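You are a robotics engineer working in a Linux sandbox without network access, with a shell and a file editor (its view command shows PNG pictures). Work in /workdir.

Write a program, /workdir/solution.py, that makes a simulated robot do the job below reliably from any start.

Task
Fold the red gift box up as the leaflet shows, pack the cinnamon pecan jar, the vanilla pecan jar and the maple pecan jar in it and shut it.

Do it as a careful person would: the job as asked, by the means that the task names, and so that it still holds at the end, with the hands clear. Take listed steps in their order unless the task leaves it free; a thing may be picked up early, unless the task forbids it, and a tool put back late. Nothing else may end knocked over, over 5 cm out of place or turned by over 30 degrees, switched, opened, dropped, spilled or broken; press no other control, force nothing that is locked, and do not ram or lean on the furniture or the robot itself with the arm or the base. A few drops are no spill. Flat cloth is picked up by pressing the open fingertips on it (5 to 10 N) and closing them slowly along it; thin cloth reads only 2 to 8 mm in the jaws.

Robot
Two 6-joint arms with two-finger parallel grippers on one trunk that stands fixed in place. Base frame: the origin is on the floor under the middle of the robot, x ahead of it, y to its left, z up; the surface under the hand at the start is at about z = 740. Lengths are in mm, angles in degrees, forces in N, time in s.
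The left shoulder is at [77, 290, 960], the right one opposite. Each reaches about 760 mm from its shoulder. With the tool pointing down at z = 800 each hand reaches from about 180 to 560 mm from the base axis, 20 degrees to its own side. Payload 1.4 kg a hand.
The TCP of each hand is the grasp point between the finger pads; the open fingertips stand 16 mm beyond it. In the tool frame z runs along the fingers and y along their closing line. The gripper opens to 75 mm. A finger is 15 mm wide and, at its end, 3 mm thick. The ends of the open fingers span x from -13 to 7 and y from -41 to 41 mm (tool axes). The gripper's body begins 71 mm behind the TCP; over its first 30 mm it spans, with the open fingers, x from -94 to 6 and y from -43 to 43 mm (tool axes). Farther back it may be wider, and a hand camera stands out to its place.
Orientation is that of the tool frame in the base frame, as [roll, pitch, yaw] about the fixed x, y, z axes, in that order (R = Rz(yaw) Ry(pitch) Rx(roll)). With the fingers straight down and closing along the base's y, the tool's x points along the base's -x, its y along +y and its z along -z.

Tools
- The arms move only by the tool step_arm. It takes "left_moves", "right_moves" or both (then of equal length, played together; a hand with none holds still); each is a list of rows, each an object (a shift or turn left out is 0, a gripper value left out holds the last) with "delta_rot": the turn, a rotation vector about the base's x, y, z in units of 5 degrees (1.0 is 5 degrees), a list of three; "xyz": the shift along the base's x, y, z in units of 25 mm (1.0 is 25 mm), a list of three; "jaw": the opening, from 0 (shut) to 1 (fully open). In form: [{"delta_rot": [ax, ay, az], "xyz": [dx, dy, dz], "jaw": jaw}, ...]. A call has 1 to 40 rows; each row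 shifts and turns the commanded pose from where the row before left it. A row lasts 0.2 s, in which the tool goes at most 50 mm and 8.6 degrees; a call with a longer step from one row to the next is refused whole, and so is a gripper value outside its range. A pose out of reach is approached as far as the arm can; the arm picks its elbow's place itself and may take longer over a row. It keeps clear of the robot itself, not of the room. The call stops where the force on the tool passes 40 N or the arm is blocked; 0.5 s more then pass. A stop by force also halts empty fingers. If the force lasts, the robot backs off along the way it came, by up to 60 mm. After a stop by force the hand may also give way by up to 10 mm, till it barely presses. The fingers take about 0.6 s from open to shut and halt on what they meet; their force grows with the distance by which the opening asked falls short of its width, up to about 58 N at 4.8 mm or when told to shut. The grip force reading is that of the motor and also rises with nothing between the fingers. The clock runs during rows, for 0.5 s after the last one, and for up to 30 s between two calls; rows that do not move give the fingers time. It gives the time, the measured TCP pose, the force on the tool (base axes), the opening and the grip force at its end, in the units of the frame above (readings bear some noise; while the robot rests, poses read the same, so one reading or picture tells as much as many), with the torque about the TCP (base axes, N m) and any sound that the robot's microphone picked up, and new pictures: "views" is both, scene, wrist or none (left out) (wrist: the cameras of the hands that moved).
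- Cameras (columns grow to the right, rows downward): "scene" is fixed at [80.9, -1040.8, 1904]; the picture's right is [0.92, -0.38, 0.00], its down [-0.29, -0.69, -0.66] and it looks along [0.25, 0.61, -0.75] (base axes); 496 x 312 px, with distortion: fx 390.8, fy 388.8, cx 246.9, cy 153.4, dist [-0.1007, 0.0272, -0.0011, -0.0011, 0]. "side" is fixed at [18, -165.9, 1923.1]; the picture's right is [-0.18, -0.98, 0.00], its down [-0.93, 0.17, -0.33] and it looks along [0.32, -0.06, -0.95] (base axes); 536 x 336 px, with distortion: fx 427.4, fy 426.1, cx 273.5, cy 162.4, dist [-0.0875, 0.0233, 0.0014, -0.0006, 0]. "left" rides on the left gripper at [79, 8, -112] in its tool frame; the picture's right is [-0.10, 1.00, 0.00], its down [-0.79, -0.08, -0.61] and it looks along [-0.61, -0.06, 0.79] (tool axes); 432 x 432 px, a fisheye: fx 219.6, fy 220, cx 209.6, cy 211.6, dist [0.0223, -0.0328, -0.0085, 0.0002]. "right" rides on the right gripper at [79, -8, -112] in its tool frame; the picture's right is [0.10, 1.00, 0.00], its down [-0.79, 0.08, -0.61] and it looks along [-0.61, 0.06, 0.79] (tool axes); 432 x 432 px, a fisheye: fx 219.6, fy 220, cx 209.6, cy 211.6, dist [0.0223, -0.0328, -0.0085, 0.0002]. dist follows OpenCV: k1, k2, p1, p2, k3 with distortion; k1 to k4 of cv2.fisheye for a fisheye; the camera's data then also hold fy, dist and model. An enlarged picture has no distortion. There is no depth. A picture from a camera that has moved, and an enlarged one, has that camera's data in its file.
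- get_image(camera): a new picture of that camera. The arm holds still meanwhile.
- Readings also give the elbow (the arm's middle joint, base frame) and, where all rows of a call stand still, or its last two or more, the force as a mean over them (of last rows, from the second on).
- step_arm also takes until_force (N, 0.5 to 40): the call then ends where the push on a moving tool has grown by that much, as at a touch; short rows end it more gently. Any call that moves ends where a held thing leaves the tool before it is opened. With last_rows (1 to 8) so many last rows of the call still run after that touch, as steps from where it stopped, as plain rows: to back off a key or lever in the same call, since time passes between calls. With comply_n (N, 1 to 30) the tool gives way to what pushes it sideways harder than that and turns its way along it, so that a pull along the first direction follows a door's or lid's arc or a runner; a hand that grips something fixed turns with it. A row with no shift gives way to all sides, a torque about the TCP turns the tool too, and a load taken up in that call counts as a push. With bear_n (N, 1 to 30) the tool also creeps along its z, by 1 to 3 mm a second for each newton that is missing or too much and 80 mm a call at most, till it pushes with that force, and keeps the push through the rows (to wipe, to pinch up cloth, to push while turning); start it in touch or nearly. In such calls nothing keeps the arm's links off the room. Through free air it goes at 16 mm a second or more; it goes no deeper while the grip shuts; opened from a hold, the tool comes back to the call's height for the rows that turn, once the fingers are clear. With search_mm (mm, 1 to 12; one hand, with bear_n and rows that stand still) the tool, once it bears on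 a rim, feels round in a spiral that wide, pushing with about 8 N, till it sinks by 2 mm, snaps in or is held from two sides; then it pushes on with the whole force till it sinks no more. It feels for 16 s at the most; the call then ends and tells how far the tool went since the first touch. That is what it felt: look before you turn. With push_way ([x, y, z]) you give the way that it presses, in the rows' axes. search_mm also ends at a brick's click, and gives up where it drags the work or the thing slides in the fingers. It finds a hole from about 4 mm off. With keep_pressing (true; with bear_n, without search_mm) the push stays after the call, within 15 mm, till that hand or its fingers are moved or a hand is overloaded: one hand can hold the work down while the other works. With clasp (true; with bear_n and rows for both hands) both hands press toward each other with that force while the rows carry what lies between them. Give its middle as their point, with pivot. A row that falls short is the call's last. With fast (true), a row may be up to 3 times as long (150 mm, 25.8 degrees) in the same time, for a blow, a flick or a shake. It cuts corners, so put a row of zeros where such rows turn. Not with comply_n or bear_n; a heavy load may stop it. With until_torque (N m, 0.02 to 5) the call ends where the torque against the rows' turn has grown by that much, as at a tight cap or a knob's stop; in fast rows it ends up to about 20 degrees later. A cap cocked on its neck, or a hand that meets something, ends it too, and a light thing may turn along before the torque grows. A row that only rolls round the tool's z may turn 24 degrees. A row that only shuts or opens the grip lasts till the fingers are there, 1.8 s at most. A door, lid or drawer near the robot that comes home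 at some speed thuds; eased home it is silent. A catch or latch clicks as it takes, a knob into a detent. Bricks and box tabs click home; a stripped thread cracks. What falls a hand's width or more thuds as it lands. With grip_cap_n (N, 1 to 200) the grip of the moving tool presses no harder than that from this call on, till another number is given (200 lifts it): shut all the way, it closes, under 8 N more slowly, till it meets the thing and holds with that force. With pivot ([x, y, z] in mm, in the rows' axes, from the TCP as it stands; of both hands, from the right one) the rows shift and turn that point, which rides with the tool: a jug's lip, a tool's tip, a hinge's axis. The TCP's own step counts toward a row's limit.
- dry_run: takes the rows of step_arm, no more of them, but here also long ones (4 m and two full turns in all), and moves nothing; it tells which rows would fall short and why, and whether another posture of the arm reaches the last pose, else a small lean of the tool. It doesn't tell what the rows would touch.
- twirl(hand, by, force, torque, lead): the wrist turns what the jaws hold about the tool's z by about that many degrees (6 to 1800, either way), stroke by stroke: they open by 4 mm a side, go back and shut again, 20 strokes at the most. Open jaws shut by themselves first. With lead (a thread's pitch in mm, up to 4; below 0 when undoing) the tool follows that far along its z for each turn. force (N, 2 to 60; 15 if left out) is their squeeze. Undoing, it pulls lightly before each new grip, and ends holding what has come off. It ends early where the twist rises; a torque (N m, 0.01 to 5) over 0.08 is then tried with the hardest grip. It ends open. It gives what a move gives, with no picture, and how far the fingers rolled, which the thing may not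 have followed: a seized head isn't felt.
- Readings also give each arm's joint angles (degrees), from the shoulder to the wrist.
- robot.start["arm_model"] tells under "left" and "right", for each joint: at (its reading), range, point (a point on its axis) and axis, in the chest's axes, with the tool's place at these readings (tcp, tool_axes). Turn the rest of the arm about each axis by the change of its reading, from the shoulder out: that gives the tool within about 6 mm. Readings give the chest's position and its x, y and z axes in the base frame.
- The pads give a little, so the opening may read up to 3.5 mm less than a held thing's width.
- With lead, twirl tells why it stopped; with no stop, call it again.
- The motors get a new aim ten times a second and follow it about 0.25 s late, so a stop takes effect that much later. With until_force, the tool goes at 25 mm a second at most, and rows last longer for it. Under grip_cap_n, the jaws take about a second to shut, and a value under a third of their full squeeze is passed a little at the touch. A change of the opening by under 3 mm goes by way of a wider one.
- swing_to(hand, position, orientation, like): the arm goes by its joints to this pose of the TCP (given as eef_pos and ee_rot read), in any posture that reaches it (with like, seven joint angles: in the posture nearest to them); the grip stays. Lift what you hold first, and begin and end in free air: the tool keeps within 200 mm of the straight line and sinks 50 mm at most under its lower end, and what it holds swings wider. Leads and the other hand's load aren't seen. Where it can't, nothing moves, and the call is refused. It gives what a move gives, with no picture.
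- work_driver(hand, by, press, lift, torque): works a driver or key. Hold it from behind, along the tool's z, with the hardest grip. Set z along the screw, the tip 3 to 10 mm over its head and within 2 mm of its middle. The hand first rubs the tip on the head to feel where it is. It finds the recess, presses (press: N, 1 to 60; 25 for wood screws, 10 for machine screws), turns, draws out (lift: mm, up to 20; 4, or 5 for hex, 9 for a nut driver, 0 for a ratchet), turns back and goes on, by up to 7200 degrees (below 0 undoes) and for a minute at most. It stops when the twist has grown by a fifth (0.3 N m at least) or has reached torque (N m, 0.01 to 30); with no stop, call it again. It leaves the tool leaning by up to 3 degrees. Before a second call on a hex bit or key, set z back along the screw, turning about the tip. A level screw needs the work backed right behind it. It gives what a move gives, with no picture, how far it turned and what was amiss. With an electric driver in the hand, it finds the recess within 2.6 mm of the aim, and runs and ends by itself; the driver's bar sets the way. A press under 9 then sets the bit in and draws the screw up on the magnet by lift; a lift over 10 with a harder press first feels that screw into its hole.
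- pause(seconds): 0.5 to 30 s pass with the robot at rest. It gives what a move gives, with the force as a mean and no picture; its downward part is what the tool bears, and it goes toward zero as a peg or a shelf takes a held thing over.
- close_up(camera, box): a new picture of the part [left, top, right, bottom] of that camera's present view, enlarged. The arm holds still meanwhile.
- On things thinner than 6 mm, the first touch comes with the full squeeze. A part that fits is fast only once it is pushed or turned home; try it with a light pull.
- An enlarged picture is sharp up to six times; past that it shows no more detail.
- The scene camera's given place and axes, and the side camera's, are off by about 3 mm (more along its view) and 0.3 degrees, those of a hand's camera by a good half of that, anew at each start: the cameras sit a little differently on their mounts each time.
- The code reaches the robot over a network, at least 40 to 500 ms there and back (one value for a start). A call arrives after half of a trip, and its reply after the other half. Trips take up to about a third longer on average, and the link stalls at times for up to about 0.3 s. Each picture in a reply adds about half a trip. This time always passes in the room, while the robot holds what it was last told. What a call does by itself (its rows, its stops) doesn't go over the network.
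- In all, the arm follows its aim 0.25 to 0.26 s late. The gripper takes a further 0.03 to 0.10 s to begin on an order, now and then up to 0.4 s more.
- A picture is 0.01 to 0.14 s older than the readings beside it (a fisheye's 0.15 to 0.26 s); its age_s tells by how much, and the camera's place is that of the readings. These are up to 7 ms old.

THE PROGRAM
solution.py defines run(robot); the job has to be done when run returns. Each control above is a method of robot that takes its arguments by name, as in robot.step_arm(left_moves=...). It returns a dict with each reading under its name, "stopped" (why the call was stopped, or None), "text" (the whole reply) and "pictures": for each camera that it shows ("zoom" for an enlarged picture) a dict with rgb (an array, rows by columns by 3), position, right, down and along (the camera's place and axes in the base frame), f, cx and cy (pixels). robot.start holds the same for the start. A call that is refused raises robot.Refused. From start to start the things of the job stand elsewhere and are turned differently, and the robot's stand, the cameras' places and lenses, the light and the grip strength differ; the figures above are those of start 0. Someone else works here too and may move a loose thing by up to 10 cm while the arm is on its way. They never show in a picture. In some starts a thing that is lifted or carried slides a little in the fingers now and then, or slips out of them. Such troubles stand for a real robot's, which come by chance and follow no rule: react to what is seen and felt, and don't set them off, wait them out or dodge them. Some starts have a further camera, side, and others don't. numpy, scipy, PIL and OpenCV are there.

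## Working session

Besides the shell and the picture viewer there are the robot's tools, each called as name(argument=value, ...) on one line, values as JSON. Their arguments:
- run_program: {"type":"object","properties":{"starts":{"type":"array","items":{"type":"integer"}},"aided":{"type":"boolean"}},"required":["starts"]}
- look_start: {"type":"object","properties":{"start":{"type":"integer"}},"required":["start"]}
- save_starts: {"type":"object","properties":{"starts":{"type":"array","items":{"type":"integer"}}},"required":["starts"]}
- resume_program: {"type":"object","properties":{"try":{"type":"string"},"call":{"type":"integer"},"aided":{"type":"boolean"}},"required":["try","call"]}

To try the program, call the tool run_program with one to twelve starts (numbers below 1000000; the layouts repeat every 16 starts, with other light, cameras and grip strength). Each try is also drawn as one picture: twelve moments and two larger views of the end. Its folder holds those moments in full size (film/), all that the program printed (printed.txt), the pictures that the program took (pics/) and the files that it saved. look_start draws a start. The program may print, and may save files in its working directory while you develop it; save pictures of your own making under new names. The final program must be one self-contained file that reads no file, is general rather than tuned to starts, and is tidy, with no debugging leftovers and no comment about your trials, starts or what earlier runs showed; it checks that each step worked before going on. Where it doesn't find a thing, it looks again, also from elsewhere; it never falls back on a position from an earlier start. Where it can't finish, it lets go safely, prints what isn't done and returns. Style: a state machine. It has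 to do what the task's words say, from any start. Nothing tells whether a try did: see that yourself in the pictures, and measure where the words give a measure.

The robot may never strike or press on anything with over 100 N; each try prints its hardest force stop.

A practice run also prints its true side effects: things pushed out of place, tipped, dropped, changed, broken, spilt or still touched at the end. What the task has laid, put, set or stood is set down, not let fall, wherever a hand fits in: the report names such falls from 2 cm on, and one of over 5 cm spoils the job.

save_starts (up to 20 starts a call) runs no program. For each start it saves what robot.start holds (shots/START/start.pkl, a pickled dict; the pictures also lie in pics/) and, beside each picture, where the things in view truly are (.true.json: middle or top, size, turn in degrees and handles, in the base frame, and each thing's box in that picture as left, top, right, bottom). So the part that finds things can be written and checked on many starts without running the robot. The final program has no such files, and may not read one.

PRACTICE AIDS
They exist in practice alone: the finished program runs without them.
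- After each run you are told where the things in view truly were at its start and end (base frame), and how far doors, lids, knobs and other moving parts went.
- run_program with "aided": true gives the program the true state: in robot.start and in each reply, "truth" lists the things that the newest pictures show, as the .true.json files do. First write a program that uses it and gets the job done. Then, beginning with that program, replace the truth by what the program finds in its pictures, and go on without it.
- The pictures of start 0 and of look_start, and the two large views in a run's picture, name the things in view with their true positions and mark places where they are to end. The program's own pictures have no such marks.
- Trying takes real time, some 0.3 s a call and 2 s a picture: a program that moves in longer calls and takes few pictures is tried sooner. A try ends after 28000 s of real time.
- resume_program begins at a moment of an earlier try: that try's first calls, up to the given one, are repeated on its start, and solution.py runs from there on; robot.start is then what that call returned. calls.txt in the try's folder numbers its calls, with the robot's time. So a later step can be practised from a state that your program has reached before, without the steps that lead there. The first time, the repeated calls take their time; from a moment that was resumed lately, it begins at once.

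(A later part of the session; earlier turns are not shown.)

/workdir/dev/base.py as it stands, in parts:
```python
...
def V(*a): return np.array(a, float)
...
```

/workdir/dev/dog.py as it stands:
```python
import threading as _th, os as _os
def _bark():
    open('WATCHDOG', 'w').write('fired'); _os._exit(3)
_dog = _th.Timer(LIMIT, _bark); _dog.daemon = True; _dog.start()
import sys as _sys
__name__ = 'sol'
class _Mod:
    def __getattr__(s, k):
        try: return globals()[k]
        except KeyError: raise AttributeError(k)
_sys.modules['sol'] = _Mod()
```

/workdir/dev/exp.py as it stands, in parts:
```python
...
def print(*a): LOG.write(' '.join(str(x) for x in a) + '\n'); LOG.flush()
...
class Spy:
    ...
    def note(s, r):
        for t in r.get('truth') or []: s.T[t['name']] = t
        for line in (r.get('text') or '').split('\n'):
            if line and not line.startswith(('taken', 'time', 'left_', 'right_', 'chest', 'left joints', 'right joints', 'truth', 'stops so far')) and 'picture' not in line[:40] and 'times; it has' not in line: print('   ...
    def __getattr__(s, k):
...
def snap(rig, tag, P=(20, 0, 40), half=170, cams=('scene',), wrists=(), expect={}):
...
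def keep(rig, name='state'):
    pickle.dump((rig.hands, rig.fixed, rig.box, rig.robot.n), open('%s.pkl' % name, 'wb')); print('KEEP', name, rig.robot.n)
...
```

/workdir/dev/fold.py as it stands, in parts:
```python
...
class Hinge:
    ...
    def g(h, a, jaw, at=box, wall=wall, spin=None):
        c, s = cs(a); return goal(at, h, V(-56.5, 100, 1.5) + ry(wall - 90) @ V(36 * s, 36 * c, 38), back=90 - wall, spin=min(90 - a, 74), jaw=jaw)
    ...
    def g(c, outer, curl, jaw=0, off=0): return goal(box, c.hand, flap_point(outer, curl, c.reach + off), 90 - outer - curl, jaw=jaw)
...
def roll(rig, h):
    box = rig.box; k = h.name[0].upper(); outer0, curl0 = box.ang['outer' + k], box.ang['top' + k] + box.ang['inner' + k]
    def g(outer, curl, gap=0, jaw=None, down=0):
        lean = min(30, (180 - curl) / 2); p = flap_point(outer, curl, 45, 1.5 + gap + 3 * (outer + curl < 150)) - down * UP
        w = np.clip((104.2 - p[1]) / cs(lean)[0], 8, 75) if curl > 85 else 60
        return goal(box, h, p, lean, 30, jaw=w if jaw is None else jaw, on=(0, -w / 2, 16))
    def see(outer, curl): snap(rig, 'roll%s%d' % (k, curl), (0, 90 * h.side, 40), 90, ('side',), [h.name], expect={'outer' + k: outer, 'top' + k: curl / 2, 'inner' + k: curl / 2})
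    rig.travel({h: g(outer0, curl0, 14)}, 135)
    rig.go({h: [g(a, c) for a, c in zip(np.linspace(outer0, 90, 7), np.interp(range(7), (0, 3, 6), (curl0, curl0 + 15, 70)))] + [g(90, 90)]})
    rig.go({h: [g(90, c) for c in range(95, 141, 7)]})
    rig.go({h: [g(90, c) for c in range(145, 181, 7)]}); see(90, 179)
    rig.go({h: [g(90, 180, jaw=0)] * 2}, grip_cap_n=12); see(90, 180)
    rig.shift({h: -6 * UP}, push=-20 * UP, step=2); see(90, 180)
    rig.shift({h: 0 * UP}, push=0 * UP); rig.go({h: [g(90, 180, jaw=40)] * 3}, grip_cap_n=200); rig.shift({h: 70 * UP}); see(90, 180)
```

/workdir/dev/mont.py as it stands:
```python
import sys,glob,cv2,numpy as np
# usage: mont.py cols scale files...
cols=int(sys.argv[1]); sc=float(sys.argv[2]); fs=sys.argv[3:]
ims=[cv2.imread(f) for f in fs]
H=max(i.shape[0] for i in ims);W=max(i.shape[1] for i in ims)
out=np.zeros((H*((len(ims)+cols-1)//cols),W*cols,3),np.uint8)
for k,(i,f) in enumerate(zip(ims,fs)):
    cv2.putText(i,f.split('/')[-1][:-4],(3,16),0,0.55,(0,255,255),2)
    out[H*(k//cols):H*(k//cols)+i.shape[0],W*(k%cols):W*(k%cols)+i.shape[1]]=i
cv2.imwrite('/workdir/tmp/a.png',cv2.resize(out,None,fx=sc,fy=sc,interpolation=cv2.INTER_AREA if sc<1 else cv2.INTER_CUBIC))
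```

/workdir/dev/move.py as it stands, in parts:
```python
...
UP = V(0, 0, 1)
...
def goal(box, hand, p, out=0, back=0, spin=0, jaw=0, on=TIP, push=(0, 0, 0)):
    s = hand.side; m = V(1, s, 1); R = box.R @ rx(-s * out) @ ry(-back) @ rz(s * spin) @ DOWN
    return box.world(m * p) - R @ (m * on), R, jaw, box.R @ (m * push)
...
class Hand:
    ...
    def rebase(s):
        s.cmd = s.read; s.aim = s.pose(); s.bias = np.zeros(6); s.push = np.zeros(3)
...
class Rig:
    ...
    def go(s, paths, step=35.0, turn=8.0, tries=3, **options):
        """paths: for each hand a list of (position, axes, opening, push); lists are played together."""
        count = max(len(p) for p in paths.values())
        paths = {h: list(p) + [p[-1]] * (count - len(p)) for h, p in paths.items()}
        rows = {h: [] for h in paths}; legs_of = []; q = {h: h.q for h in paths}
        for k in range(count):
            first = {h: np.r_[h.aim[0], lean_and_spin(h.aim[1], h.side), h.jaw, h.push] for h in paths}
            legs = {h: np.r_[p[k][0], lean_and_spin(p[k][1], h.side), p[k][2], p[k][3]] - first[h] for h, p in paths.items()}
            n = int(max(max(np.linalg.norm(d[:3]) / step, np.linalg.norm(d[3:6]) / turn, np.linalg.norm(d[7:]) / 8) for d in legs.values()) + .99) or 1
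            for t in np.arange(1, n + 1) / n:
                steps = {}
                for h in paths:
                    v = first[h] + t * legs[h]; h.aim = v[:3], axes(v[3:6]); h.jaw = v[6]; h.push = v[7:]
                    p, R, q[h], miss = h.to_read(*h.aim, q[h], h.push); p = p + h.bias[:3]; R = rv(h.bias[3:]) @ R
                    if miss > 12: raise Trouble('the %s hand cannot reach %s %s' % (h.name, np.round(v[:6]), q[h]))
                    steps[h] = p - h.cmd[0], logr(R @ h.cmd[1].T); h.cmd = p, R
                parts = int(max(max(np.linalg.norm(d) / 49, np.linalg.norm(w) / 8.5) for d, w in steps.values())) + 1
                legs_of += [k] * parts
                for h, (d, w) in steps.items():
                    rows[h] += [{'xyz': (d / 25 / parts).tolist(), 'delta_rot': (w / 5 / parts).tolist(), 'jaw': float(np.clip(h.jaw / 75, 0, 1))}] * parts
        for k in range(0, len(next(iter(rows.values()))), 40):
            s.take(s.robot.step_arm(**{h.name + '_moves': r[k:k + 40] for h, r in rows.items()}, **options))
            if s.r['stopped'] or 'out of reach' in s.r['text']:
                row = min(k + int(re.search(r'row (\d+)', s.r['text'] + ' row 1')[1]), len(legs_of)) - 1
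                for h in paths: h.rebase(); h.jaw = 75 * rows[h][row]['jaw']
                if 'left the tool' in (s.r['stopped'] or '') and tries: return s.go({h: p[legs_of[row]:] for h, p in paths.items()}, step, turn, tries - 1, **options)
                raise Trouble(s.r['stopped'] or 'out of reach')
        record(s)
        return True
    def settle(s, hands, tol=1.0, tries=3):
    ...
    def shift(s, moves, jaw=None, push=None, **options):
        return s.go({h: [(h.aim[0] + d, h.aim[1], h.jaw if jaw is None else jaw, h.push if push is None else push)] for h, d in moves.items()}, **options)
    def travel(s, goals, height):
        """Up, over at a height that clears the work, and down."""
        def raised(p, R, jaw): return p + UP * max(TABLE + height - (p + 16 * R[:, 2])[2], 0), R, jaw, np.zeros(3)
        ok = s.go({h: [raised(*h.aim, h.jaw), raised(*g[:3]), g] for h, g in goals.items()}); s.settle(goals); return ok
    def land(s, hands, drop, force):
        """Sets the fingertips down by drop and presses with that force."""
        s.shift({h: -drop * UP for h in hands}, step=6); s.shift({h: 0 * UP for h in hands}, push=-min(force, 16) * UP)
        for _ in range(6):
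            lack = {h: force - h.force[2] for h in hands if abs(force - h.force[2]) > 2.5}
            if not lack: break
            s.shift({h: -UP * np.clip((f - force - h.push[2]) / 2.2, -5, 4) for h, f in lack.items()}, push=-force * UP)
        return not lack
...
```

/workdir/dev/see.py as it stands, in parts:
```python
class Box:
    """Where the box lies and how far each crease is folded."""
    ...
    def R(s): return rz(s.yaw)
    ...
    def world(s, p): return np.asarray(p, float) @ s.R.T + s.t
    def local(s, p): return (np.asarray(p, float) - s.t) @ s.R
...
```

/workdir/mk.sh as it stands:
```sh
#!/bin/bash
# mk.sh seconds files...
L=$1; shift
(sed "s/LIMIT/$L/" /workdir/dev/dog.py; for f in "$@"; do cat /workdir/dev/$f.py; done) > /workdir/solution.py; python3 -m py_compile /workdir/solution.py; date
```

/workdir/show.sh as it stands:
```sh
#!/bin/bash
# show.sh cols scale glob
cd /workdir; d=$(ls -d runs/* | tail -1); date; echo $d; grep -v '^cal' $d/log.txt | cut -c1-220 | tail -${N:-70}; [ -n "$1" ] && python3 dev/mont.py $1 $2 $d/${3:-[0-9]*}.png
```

resume_program(try="036_start9", call=268, aided=true)

```text
start 9: the program ran to its end; ended at 440 s after 9 calls; force stops 0; side effects: gift box is still touched; gift box left back ear is still touched; gift box right inner is still touched; picture: runs/037_start9/film.png
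truly, at the start (base frame, mm): red gift box middle [388.0, 30.0, 741.0], turned -82.0 degrees; cinnamon pecan jar middle [518.0, 240.0, 761.0], turned -59.0 degrees; red gift box inside top [392.0, 31.0, 743.0], turned -82.0 degrees; vanilla pecan jar middle [604.0, 217.0, 761.0], turned 11.0 degrees; maple pecan jar middle [361.0, -273.0, 761.0], turned -90.0 degrees; red gift box right front ear middle [319.0, -106.0, 741.0], turned to -0.0 degrees (shut 90.0, open 0.0); red gift box right outer wall middle [407.0, -104.0, 741.0], turned to -0.0 degrees (shut 90.0, open 0.0); red gift box front wall middle [300.0, 18.0, 741.0], turned to 0.0 degrees (shut 90.0, open 0.0); red gift box right wall top middle [412.0, -140.0, 741.0], turned to 0.0 degrees (shut 90.0, open 0.0); red gift box right inner wall middle [417.0, -175.0, 741.0], turned to 0.0 degrees (shut 90.0, open 0.0); red gift box right back ear middle [492.0, -81.0, 741.0], turned to 0.0 degrees (shut 90.0, open 0.0); large flame ring middle [355.0, 380.0, 749.0], turned -81.0 degrees; red gift box back wall middle [476.0, 43.0, 741.0], turned to -0.0 degrees (shut 90.0, open 0.0); red gift box left front ear middle [284.0, 142.0, 741.0], turned to -0.0 degrees (shut 90.0, open 0.0); red gift box left outer wall middle [369.0, 165.0, 741.0], turned to -0.0 degrees (shut 90.0, open 0.0); red gift box right lid wing middle [579.0, -60.0, 741.0], turned to 0.0 degrees (shut 90.0, open 0.0)
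truly, at the end (base frame, mm): red gift box middle [343.0, -16.0, 742.0], turned -96.0 degrees; cinnamon pecan jar middle [518.0, 240.0, 761.0], turned -59.0 degrees; vanilla pecan jar middle [604.0, 217.0, 761.0], turned 11.0 degrees; maple pecan jar middle [251.0, -379.0, 761.0], turned -88.0 degrees; red gift box right outer wall middle [333.0, -119.0, 774.0], turned to 90.3 degrees (shut 90.0, open 0.0); red gift box left back ear middle [384.0, 80.0, 772.0], turned to 90.4 degrees (shut 90.0, open 0.0); red gift box right inner wall middle [334.0, -111.0, 778.0], turned to 118.7 degrees (shut 90.0, open 0.0); red gift box right front ear middle [298.0, -112.0, 776.0], turned to 89.8 degrees (shut 90.0, open 0.0); red gift box left outer wall middle [356.0, 114.0, 760.0], turned to 33.3 degrees (shut 90.0, open 0.0); red gift box right wall top middle [334.0, -115.0, 808.0], turned to 58.1 degrees (shut 90.0, open 0.0); red gift box left front ear middle [317.0, 89.0, 776.0], turned to 85.3 degrees (shut 90.0, open 0.0); red gift box left wall top middle [359.0, 144.0, 779.0], turned to 0.0 degrees (shut 90.0, open 0.0); red gift box left lid wing middle [409.0, 94.0, 862.0], turned to 0.2 degrees (shut 90.0, open 0.0); red gift box left inner wall middle [361.0, 166.0, 806.0], turned to 18.8 degrees (shut 90.0, open 0.0); red gift box back wall middle [399.0, -21.0, 774.0], turned to 90.8 degrees (shut 90.0, open 0.0); red gift box right lid wing middle [387.0, -137.0, 862.0], turned to -1.4 degrees (shut 90.0, open 0.0)
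truly, parts that move: red gift box right front ear turns from 90 (shut) to 0 (open) degrees: -0 at the start, -0 to 92.4 on the way, 89.8 at the end; red gift box right outer wall turns from 90 (shut) to 0 (open) degrees: -0 at the start, -0 to 90.4 on the way, 90.3 at the end; red gift box front wall turns from 90 (shut) to 0 (open) degrees: 0 at the start, 0 to 78.5 on the way, 78.5 at the end; red gift box right wall top turns from 90 (shut) to 0 (open) degrees: 0 at the start, -0.5 to 66 on the way, 58.1 at the end; red gift box right inner wall turns from 90 (shut) to 0 (open) degrees: 0 at the start, 0 to 120 on the way, 118.7 at the end; red gift box right back ear turns from 90 (shut) to 0 (open) degrees: 0 at the start, 0 to 90.4 on the way, 89.8 at the end; red gift box back wall turns from 90 (shut) to 0 (open) degrees: -0 at the start, -0 to 90.8 on the way, 90.8 at the end; red gift box left front ear turns from 90 (shut) to 0 (open) degrees: -0 at the start, -0 to 85.3 on the way, 85.3 at the end
```

```bash
cd /workdir; ./show.sh 3 0.7
```

```text
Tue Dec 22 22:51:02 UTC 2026
runs/037_start9
['stopped', 'text', 'time', 'chest position', 'chest axes', 'truth', 'pictures'] []
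   w11 | l 29,91,41 e 0,-5,0 F -1,-1,1 o2 | r -14,-103,10 e -16,-5,-10 F 2,3,0 o11
# 271 w11 t 434.4 box 344 -17 742 -6 0 bearL=90 bearR=90 fearL=85 fearR=90 innerL=18 innerR=119 outerL=33 outerR=90 topR=59
['stopped', 'text', 'time', 'chest position', 'chest axes', 'truth', 'pictures'] []
   w15 | r -6,-99,9 e -17,-8,-13 F 0,2,0 o15
# 273 w15 t 436.5 box 344 -17 742 -6 0 bearL=90 bearR=90 fearL=85 fearR=89 innerL=18 innerR=119 outerL=33 outerR=90 topR=59
['stopped', 'text', 'time', 'chest position', 'chest axes', 'truth', 'pictures'] []
   w40 | r -7,-107,10 e -18,-16,-13 F 2,2,0 o40
# 275 w40 t 438.0 box 343 -16 742 -6 0 bearL=90 bearR=89 fearL=85 fearR=89 innerL=18 innerR=118 outerL=33 outerR=90 topR=58
   > 276 right hand out of reach, approached as far as the arm can: row 1 (row 1: the arm would meet the robot's body; short by 27.0 mm and 0.0 degrees)
TROUBLE out of reach
   trouble
# 277 trouble t 439.5 box 343 -16 742 -6 0 back=90 bearL=90 bearR=89 fearL=85 fearR=89 innerL=18 innerR=118 outerL=33 outerR=90 topR=58
KEEP trouble 277
```

View /workdir/tmp/a.png

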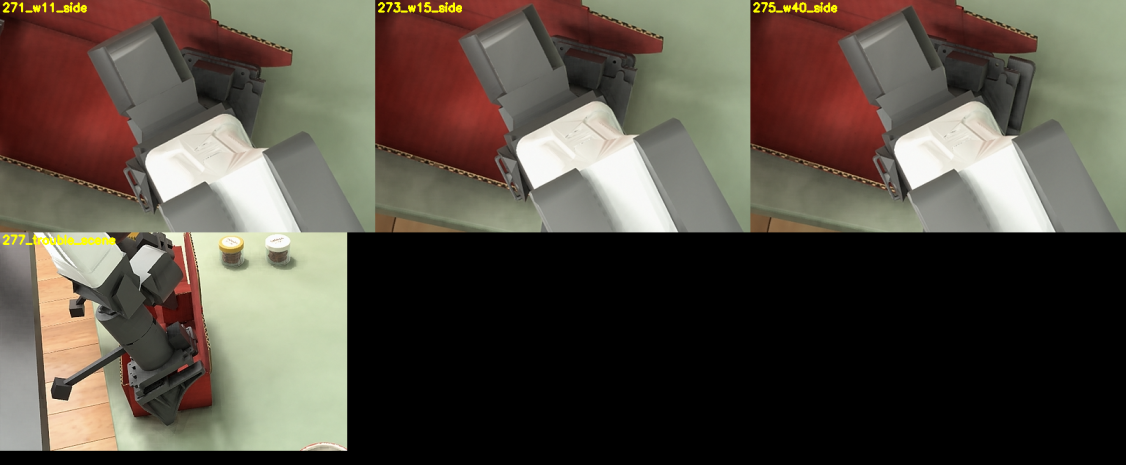

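```bash
cd /workdir; python3 - <<'E'
s=open('dev/move.py').read()
s=s.replace("legs_of += [k] * parts","legs_of += [k] * parts; states += [{h: (h.aim, h.cmd, h.push) for h in paths}] * parts").replace("legs_of = [];","legs_of = []; states = [{h: (h.aim, h.cmd, h.push) for h in paths}];")
s=s.replace("                for h in paths: h.rebase(); h.jaw = 75 * rows[h][row]['jaw']\n","""                for h in paths:
                    h.aim, h.cmd, h.push = states[row][h]; h.jaw = 75 * rows[h][row]['jaw']
                    if s.r['stopped']: h.rebase()
""")
open('dev/move.py','w').write(s)
E
cat > dev/e9.py <<'E'
SAVED = '037_start9/trouble'
def trial(rig, box, L, R):
    rig.shift({R: 90 * UP}); rig.settle([R]); rig.go({R: [goal(box, R, (0, 130, 110), 40, 30)]}); snap(rig, 'free', (0, -90, 40), 70, ('side', 'scene'), ['left'])
    rig.travel({R: goal(box, R, (-10, 99, 82), 0, 30, 0)}, 90); rig.land([R], 10, 20); print([l for l in rig.r['text'].split('\n') if 'click' in l or 'sound' in l or 'hear' in l]); snap(rig, 'press', (0, -90, 40), 70, ('scene',))
    rig.go({R: [goal(box, R, (-10, 99, 90), 0, 30), goal(box, R, (0, 130, 110), 40, 30)]}); snap(rig, 'free', (0, -90, 40), 70, ('side',), ['left'])
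    keep(rig, 'rollR')
E
./mk.sh 900 base model see move exp fold e9
```

```text
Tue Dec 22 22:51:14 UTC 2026
```

resume_program(try="037_start9", call=277, aided=true)

```text
start 9: the program ran to its end; ended at 443 s after 3 calls; force stops 0; side effects: gift box is still touched; gift box left back ear is still touched; gift box right inner is still touched; picture: runs/038_start9/film.png
truly, at the start (base frame, mm): red gift box middle [388.0, 30.0, 741.0], turned -82.0 degrees; cinnamon pecan jar middle [518.0, 240.0, 761.0], turned -59.0 degrees; red gift box inside top [392.0, 31.0, 743.0], turned -82.0 degrees; vanilla pecan jar middle [604.0, 217.0, 761.0], turned 11.0 degrees; maple pecan jar middle [361.0, -273.0, 761.0], turned -90.0 degrees; red gift box right front ear middle [319.0, -106.0, 741.0], turned to -0.0 degrees (shut 90.0, open 0.0); red gift box right outer wall middle [407.0, -104.0, 741.0], turned to -0.0 degrees (shut 90.0, open 0.0); red gift box front wall middle [300.0, 18.0, 741.0], turned to 0.0 degrees (shut 90.0, open 0.0); red gift box right wall top middle [412.0, -140.0, 741.0], turned to 0.0 degrees (shut 90.0, open 0.0); red gift box right inner wall middle [417.0, -175.0, 741.0], turned to 0.0 degrees (shut 90.0, open 0.0); red gift box right back ear middle [492.0, -81.0, 741.0], turned to 0.0 degrees (shut 90.0, open 0.0); large flame ring middle [355.0, 380.0, 749.0], turned -81.0 degrees; red gift box back wall middle [476.0, 43.0, 741.0], turned to -0.0 degrees (shut 90.0, open 0.0); red gift box left front ear middle [284.0, 142.0, 741.0], turned to -0.0 degrees (shut 90.0, open 0.0); red gift box left outer wall middle [369.0, 165.0, 741.0], turned to -0.0 degrees (shut 90.0, open 0.0); red gift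 box right lid wing middle [579.0, -60.0, 741.0], turned to 0.0 degrees (shut 90.0, open 0.0)
truly, at the end (base frame, mm): red gift box middle [343.0, -16.0, 742.0], turned -96.0 degrees; cinnamon pecan jar middle [518.0, 240.0, 761.0], turned -59.0 degrees; red gift box inside top [347.0, -16.0, 743.0], turned -96.0 degrees; vanilla pecan jar middle [604.0, 217.0, 761.0], turned 11.0 degrees; maple pecan jar middle [251.0, -379.0, 761.0], turned -88.0 degrees; red gift box right outer wall middle [333.0, -119.0, 774.0], turned to 90.2 degrees (shut 90.0, open 0.0); red gift box left back ear middle [384.0, 80.0, 772.0], turned to 90.4 degrees (shut 90.0, open 0.0); red gift box right inner wall middle [334.0, -111.0, 778.0], turned to 118.4 degrees (shut 90.0, open 0.0); red gift box right front ear middle [297.0, -112.0, 776.0], turned to 89.8 degrees (shut 90.0, open 0.0); red gift box left outer wall middle [356.0, 114.0, 760.0], turned to 33.3 degrees (shut 90.0, open 0.0); red gift box right wall top middle [334.0, -115.0, 808.0], turned to 57.9 degrees (shut 90.0, open 0.0); red gift box left front ear middle [317.0, 89.0, 776.0], turned to 85.3 degrees (shut 90.0, open 0.0); red gift box left wall top middle [359.0, 144.0, 779.0], turned to 0.0 degrees (shut 90.0, open 0.0); red gift box left lid wing middle [409.0, 94.0, 862.0], turned to 0.2 degrees (shut 90.0, open 0.0); red gift box left inner wall middle [361.0, 166.0, 806.0], turned to 18.8 degrees (shut 90.0, open 0.0); red gift box back wall middle [399.0, -21.0, 774.0], turned to 90.8 degrees (shut 90.0, open 0.0)
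truly, parts that move: red gift box right front ear turns from 90 (shut) to 0 (open) degrees: -0 at the start, -0 to 90 on the way, 89.8 at the end; red gift box right outer wall turns from 90 (shut) to 0 (open) degrees: -0 at the start, -0 to 90.4 on the way, 90.2 at the end; red gift box front wall turns from 90 (shut) to 0 (open) degrees: 0 at the start, 0 to 0 on the way, 0 at the end; red gift box right wall top turns from 90 (shut) to 0 (open) degrees: 0 at the start, 0 to 60.9 on the way, 57.9 at the end; red gift box right inner wall turns from 90 (shut) to 0 (open) degrees: 0 at the start, 0 to 120 on the way, 118.4 at the end; red gift box right back ear turns from 90 (shut) to 0 (open) degrees: 0 at the start, 0 to 0 on the way, 0 at the end; red gift box back wall turns from 90 (shut) to 0 (open) degrees: -0 at the start, -0 to 91.3 on the way, 90.8 at the end; red gift box left front ear turns from 90 (shut) to 0 (open) degrees: -0 at the start, -0 to 85.3 on the way, 85.3 at the end
```

```bash
cd /workdir; ./show.sh 3 0.8
```

```text
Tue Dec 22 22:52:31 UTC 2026
runs/038_start9
   > 279 right hand out of reach, approached as far as the arm can: row 1 (row 1: the arm would meet the robot's body; short by 30.0 mm and 0.0 degrees)
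TROUBLE out of reach
   trouble | l 32,98,40 e 0,-5,0 F 0,0,2 o2
# 280 trouble t 442.4 box 343 -16 742 -6 0 back=90 bearL=90 fearL=85 fearR=89 innerL=18 innerR=118 outerL=33 outerR=90 topR=58
KEEP trouble 280
```

View /workdir/tmp/a.png

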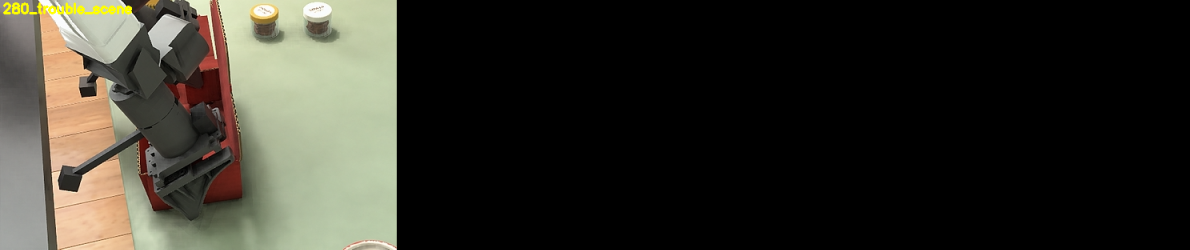

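```bash
cd /workdir; python3 - <<'E'
s=open('dev/fold.py').read()
i=s.index("    rig.go({h: [g(90, c) for c in range(145")
s=s[:i]+"""    rig.go({h: [g(90, c) for c in range(145, 181, 7)]}); see(90, 179)
    rig.go({h: [g(90, 180, jaw=0)] * 2}, grip_cap_n=12)
    rig.go({h: [g(90, 180, jaw=12)] * 3}); see(90, 180)
    rig.go({h: [g(90, 180, jaw=40)] * 3}, grip_cap_n=200); rig.shift({h: 70 * UP})

def carry(rig, hands, place):
    box = rig.box
    rig.go({h: [(place.world(box.local(h.aim[0])), place.R @ box.R.T @ h.aim[1], h.jaw, h.push)] for h in hands}, step=15, turn=4)
    box.x, box.y, box.yaw = place.x, place.y, place.yaw
"""
s=s.replace("90, ('side',), [h.name], expect","90, ('scene',), expect")
open('dev/fold.py','w').write(s)
s=open('dev/exp.py').read()
s=s.replace("if line and not line.startswith(","if 'click' in line or line and not line.startswith(")
open('dev/exp.py','w').write(s)
E
cat > dev/e9.py <<'E'
SAVED = '035_start9/back'
def trial(rig, box, L, R):
    carry(rig, [L], Box(400, 0, 0)); snap(rig, 'moved'); keep(rig, 'moved')
    roll(rig, R)
    rig.go({R: [goal(box, R, (0, 130, 110), 40, 30)]}); snap(rig, 'free', (0, -90, 40), 70, ('side', 'scene'), ['left']); keep(rig, 'rolled')
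    rig.travel({R: goal(box, R, (-10, 99, 82), 0, 30, 0)}, 90); rig.land([R], 10, 20); snap(rig, 'press', (0, -90, 40), 70, ('scene',))
    rig.go({R: [goal(box, R, (-10, 99, 90), 0, 30), goal(box, R, (0, 130, 110), 40, 30)]}); snap(rig, 'free', (0, -90, 40), 70, ('side',), ['left'])
    keep(rig, 'rollR')
E
./mk.sh 900 base model see move exp fold e9
```

```text
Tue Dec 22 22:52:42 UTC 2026
```

resume_program(try="035_start9", call=255, aided=true)

```text
start 9: the program ran to its end; ended at 447 s after 25 calls; force stops 0; side effects: gift box left back ear is still touched; picture: runs/039_start9/film.png
truly, at the start (base frame, mm): red gift box middle [388.0, 30.0, 741.0], turned -82.0 degrees; cinnamon pecan jar middle [518.0, 240.0, 761.0], turned -59.0 degrees; red gift box inside top [392.0, 31.0, 743.0], turned -82.0 degrees; vanilla pecan jar middle [604.0, 217.0, 761.0], turned 11.0 degrees; maple pecan jar middle [361.0, -273.0, 761.0], turned -90.0 degrees; red gift box right front ear middle [319.0, -106.0, 741.0], turned to -0.0 degrees (shut 90.0, open 0.0); red gift box right outer wall middle [407.0, -104.0, 741.0], turned to -0.0 degrees (shut 90.0, open 0.0); red gift box front wall middle [300.0, 18.0, 741.0], turned to 0.0 degrees (shut 90.0, open 0.0); red gift box right wall top middle [412.0, -140.0, 741.0], turned to 0.0 degrees (shut 90.0, open 0.0); red gift box right inner wall middle [417.0, -175.0, 741.0], turned to 0.0 degrees (shut 90.0, open 0.0); red gift box right back ear middle [492.0, -81.0, 741.0], turned to 0.0 degrees (shut 90.0, open 0.0); large flame ring middle [355.0, 380.0, 749.0], turned -81.0 degrees; red gift box back wall middle [476.0, 43.0, 741.0], turned to -0.0 degrees (shut 90.0, open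 0.0); red gift box left front ear middle [284.0, 142.0, 741.0], turned to -0.0 degrees (shut 90.0, open 0.0); red gift box left outer wall middle [369.0, 165.0, 741.0], turned to -0.0 degrees (shut 90.0, open 0.0); red gift box right lid wing middle [579.0, -60.0, 741.0], turned to 0.0 degrees (shut 90.0, open 0.0)
truly, at the end (base frame, mm): red gift box middle [397.0, 2.0, 742.0], turned -91.0 degrees; cinnamon pecan jar middle [518.0, 240.0, 761.0], turned -59.0 degrees; red gift box inside top [401.0, 2.0, 743.0], turned -91.0 degrees; vanilla pecan jar middle [604.0, 217.0, 761.0], turned 11.0 degrees; maple pecan jar middle [251.0, -379.0, 761.0], turned -88.0 degrees; red gift box left back ear middle [429.0, 101.0, 772.0], turned to 89.9 degrees (shut 90.0, open 0.0); red gift box left outer wall middle [398.0, 132.0, 760.0], turned to 33.2 degrees (shut 90.0, open 0.0); red gift box right inner wall middle [395.0, -118.0, 813.0], turned to 68.2 degrees (shut 90.0, open 0.0); red gift box left front ear middle [361.0, 104.0, 776.0], turned to 85.3 degrees (shut 90.0, open 0.0); red gift box left wall top middle [399.0, 162.0, 779.0], turned to 0.0 degrees (shut 90.0, open 0.0); red gift box right wall top middle [395.0, -146.0, 793.0], turned to 34.0 degrees (shut 90.0, open 0.0); red gift box right lid wing middle [450.0, -115.0, 862.0], turned to -1.3 degrees (shut 90.0, open 0.0); red gift box left lid wing middle [452.0, 117.0, 862.0], turned to 0.2 degrees (shut 90.0, open 0.0); red gift box left inner wall middle [399.0, 185.0, 806.0], turned to 18.8 degrees (shut 90.0, open 0.0); red gift box right outer wall middle [395.0, -123.0, 766.0], turned to 47.9 degrees (shut 90.0, open 0.0); red gift box right front ear middle [359.0, -99.0, 776.0], turned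 to 86.2 degrees (shut 90.0, open 0.0)
truly, parts that move: red gift box right front ear turns from 90 (shut) to 0 (open) degrees: -0 at the start, -0 to 92.4 on the way, 86.2 at the end; red gift box right outer wall turns from 90 (shut) to 0 (open) degrees: -0 at the start, -0 to 90.4 on the way, 47.9 at the end; red gift box front wall turns from 90 (shut) to 0 (open) degrees: 0 at the start, 0 to 78.5 on the way, 78.5 at the end; red gift box right wall top turns from 90 (shut) to 0 (open) degrees: 0 at the start, -0.5 to 66.3 on the way, 34 at the end; red gift box right inner wall turns from 90 (shut) to 0 (open) degrees: 0 at the start, 0 to 121.8 on the way, 68.2 at the end; red gift box right back ear turns from 90 (shut) to 0 (open) degrees: 0 at the start, 0 to 90.2 on the way, 90 at the end; red gift box back wall turns from 90 (shut) to 0 (open) degrees: -0 at the start, -0 to 90.3 on the way, 90.2 at the end; red gift box left front ear turns from 90 (shut) to 0 (open) degrees: -0 at the start, -0 to 85.3 on the way, 85.3 at the end
```

```bash
cd /workdir; ./show.sh 3 0.7
```

```text
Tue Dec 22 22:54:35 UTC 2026
runs/039_start9
   moved | l 30,99,42 e 1,-2,2 F -2,1,2 o2
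# 258 moved t 417.1 box 395 2 743 -2 1 back=90 bearL=91 fearL=85 fearR=85 innerL=18 innerR=13 outerL=33 outerR=39
KEEP moved 258
   rollR179 | l 33,101,41 e 2,1,1 F 0,0,1 o2 | r 5,-92,27 e 5,8,5 F -3,1,5 o8
# 264 rollR179 t 428.7 box 396 6 742 -2 0 bearL=92 bearR=89 fearL=85 fearR=90 innerL=18 innerR=112 outerL=33 outerR=89 topR=60
   rollR180 | l 30,95,40 e 1,-1,0 F 0,0,0 o2 | r 5,-97,24 e 5,2,3 F -3,-2,4 o12
# 267 rollR180 t 431.8 box 395 4 742 -2 0 bearL=91 bearR=90 fearL=85 fearR=89 innerL=18 innerR=120 outerL=33 outerR=90 topR=55
   free | l 32,96,41 e 1,-2,0 F 0,-1,1 o2 | r 1,-130,110 e 1,0,0 F 1,0,1 o0
# 273 free t 436.8 box 397 2 742 -1 0 bearL=90 fearL=85 fearR=86 innerL=18 innerR=68 outerL=33 outerR=49 topR=33
KEEP rolled 273
   press | r -13,-99,72 e -3,0,0 F -3,0,22 o0
# 277 press t 443.1 box 397 2 742 -1 0 bearL=89 bearR=90 fearL=85 fearR=88 innerR=80 outerL=33 outerR=48 topR=38
   free | r 0,-130,109 e 0,0,-1 F 0,-1,2 o0
# 280 free t 446.0 box 397 2 742 -1 0 bearL=89 fearL=85 fearR=86 innerL=18 innerR=68 outerL=33 outerR=47 topR=34
KEEP rollR 280
```

View /workdir/tmp/a.png

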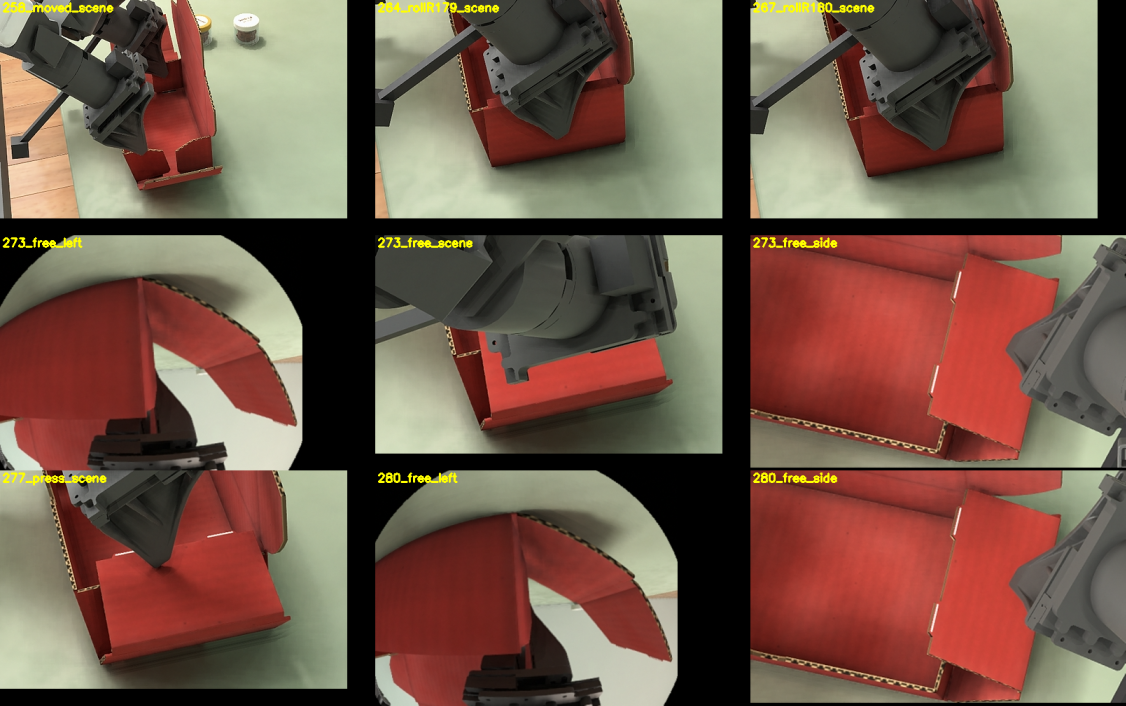

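```bash
cd /workdir
cat > dev/e9.py <<'E'
SAVED = '039_start9/moved'
def trial(rig, box, L, R):
    rig.travel({R: goal(box, R, (4, 100, 24), 0, 28, 0, 24)}, 85)
    rig.shift({R: 0 * UP}, jaw=0, grip_cap_n=10); snap(rig, 'both', (-20, -90, 40), 60)
    rig.shift({R: -9 * UP}, push=-12 * UP, step=2); snap(rig, 'down', (-40, -50, 40), 60)
    rig.shift({R: 0 * UP}, push=-4 * UP, grip_cap_n=200)
    rig.shift({L: 0 * UP}, jaw=25); rig.shift({L: 70 * UP + V(-50, 0, 0)}); snap(rig, 'held', (0, 30, 40), 70, ('side',)); keep(rig, 'held')
    roll(rig, L)
    rig.go({L: [goal(box, L, (0, 130, 110), 40, 30)]}); snap(rig, 'free', (0, 70, 40), 70, ('side',), ['left']); keep(rig, 'rolled')
E
sed -i "s/90, ('scene',), expect/70, ('scene' if h.side < 0 else 'side',), expect/" dev/fold.py
./mk.sh 900 base model see move exp fold e9
```

```text
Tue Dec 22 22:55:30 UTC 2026
```

resume_program(try="039_start9", call=258, aided=true)

```text
start 9: the program ran to its end; ended at 443 s after 17 calls; force stops 1, the hardest at 43 N; side effects: gift box right front ear is still touched; gift box left front ear is still touched; gift box right back ear is still touched; gift box left side is still touched; gift box left roll is still touched; gift box left inner is still touched; picture: runs/040_start9/film.png
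truly, at the start (base frame, mm): red gift box middle [388.0, 30.0, 741.0], turned -82.0 degrees; cinnamon pecan jar middle [518.0, 240.0, 761.0], turned -59.0 degrees; red gift box inside top [392.0, 31.0, 743.0], turned -82.0 degrees; vanilla pecan jar middle [604.0, 217.0, 761.0], turned 11.0 degrees; maple pecan jar middle [361.0, -273.0, 761.0], turned -90.0 degrees; red gift box right front ear middle [319.0, -106.0, 741.0], turned to -0.0 degrees (shut 90.0, open 0.0); red gift box right outer wall middle [407.0, -104.0, 741.0], turned to -0.0 degrees (shut 90.0, open 0.0); red gift box front wall middle [300.0, 18.0, 741.0], turned to 0.0 degrees (shut 90.0, open 0.0); red gift box right wall top middle [412.0, -140.0, 741.0], turned to 0.0 degrees (shut 90.0, open 0.0); red gift box right inner wall middle [417.0, -175.0, 741.0], turned to 0.0 degrees (shut 90.0, open 0.0); red gift box right back ear middle [492.0, -81.0, 741.0], turned to 0.0 degrees (shut 90.0, open 0.0); large flame ring middle [355.0, 380.0, 749.0], turned -81.0 degrees; red gift box back wall middle [476.0, 43.0, 741.0], turned to -0.0 degrees (shut 90.0, open 0.0); red gift box left front ear middle [284.0, 142.0, 741.0], turned to -0.0 degrees (shut 90.0, open 0.0); red gift box left outer wall middle [369.0, 165.0, 741.0], turned to -0.0 degrees (shut 90.0, open 0.0); red gift box right lid wing middle [579.0, -60.0, 741.0], turned to 0.0 degrees (shut 90.0, open 0.0)
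truly, at the end (base frame, mm): red gift box middle [406.0, -20.0, 743.0], turned -95.0 degrees; cinnamon pecan jar middle [518.0, 240.0, 761.0], turned -59.0 degrees; red gift box inside top [409.0, -20.0, 744.0], turned -95.0 degrees; vanilla pecan jar middle [604.0, 217.0, 761.0], turned 11.0 degrees; maple pecan jar middle [251.0, -379.0, 761.0], turned -88.0 degrees; red gift box left wall top middle [420.0, 140.0, 778.0], turned to 37.5 degrees (shut 90.0, open 0.0); red gift box right front ear middle [361.0, -115.0, 778.0], turned to 92.5 degrees (shut 90.0, open 0.0); red gift box right outer wall middle [394.0, -148.0, 764.0], turned to 37.3 degrees (shut 90.0, open 0.0); red gift box left inner wall middle [419.0, 134.0, 812.0], turned to 33.8 degrees (shut 90.0, open 0.0); red gift box right back ear middle [427.0, -121.0, 774.0], turned to 92.3 degrees (shut 90.0, open 0.0); red gift box left outer wall middle [417.0, 111.0, 758.0], turned to 31.6 degrees (shut 90.0, open 0.0); red gift box left front ear middle [378.0, 92.0, 776.0], turned to 71.0 degrees (shut 90.0, open 0.0); red gift box right wall top middle [391.0, -177.0, 786.0], turned to -0.5 degrees (shut 90.0, open 0.0); red gift box left back ear middle [445.0, 77.0, 772.0], turned to 91.0 degrees (shut 90.0, open 0.0); red gift box right inner wall middle [389.0, -199.0, 813.0], turned to 13.9 degrees (shut 90.0, open 0.0); red gift box left lid wing middle [470.0, 92.0, 861.0], turned to 0.2 degrees (shut 90.0, open 0.0)
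truly, parts that move: red gift box right front ear turns from 90 (shut) to 0 (open) degrees: -0 at the start, -0 to 93.2 on the way, 92.5 at the end; red gift box right outer wall turns from 90 (shut) to 0 (open) degrees: -0 at the start, -0 to 39.2 on the way, 37.3 at the end; red gift box front wall turns from 90 (shut) to 0 (open) degrees: 0 at the start, 0 to 82 on the way, 82 at the end; red gift box right wall top turns from 90 (shut) to 0 (open) degrees: 0 at the start, -0.5 to 0 on the way, -0.5 at the end; red gift box right inner wall turns from 90 (shut) to 0 (open) degrees: 0 at the start, 0 to 13.9 on the way, 13.9 at the end; red gift box right back ear turns from 90 (shut) to 0 (open) degrees: 0 at the start, 0 to 93.3 on the way, 92.3 at the end; red gift box back wall turns from 90 (shut) to 0 (open) degrees: -0 at the start, -0 to 91.5 on the way, 91.5 at the end; red gift box left front ear turns from 90 (shut) to 0 (open) degrees: -0 at the start, -0 to 85.3 on the way, 71 at the end
```

```bash
cd /workdir; ./show.sh 3 0.7
```

```text
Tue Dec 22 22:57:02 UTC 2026
runs/040_start9
   both | r 4,-99,23 e 0,1,-1 F 0,-1,1 o2
# 262 both t 423.7 box 395 2 743 -2 1 bearL=91 bearR=86 fearL=85 fearR=87 innerL=18 innerR=13 outerL=33 outerR=37
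   down | l 32,98,41 e 1,-2,1 F -1,0,2 o2 | r 1,-98,14 e -3,2,-1 F -1,1,12 o3
# 264 down t 426.3 box 396 3 742 -2 0 bearL=91 bearR=88 fearL=85 fearR=88 innerL=18 innerR=13 outerL=33 outerR=37
   held | l -20,96,109 e 0,-1,-2 F 3,-2,-2 o25 | r 3,-100,16 e 0,2,1 F -1,1,6 o2
# 268 held t 431.0 box 396 3 742 -2 1 bearL=91 bearR=88 fearL=85 fearR=88 innerL=18 innerR=13 outerL=33 outerR=37
KEEP held 268
   > 274 stopped in row 6 (left hand): the force on the tool passed its limit at 43 N (the readings are from after the stop)
TROUBLE stopped in row 6 (left hand): the force on the tool passed its limit at 43 N (the readings are from after the stop); the commanded pose is now the measured one
   trouble | l 14,110,38 e 0,0,0 F -4,2,13 o51 | r 7,-115,18 e 4,-14,3 F -1,-4,8 o2
# 275 trouble t 442.1 box 405 -20 743 -5 1 bearL=91 bearR=92 fearL=71 fearR=92 innerL=33 innerR=13 outerL=31 outerR=37 topL=37
KEEP trouble 275
```

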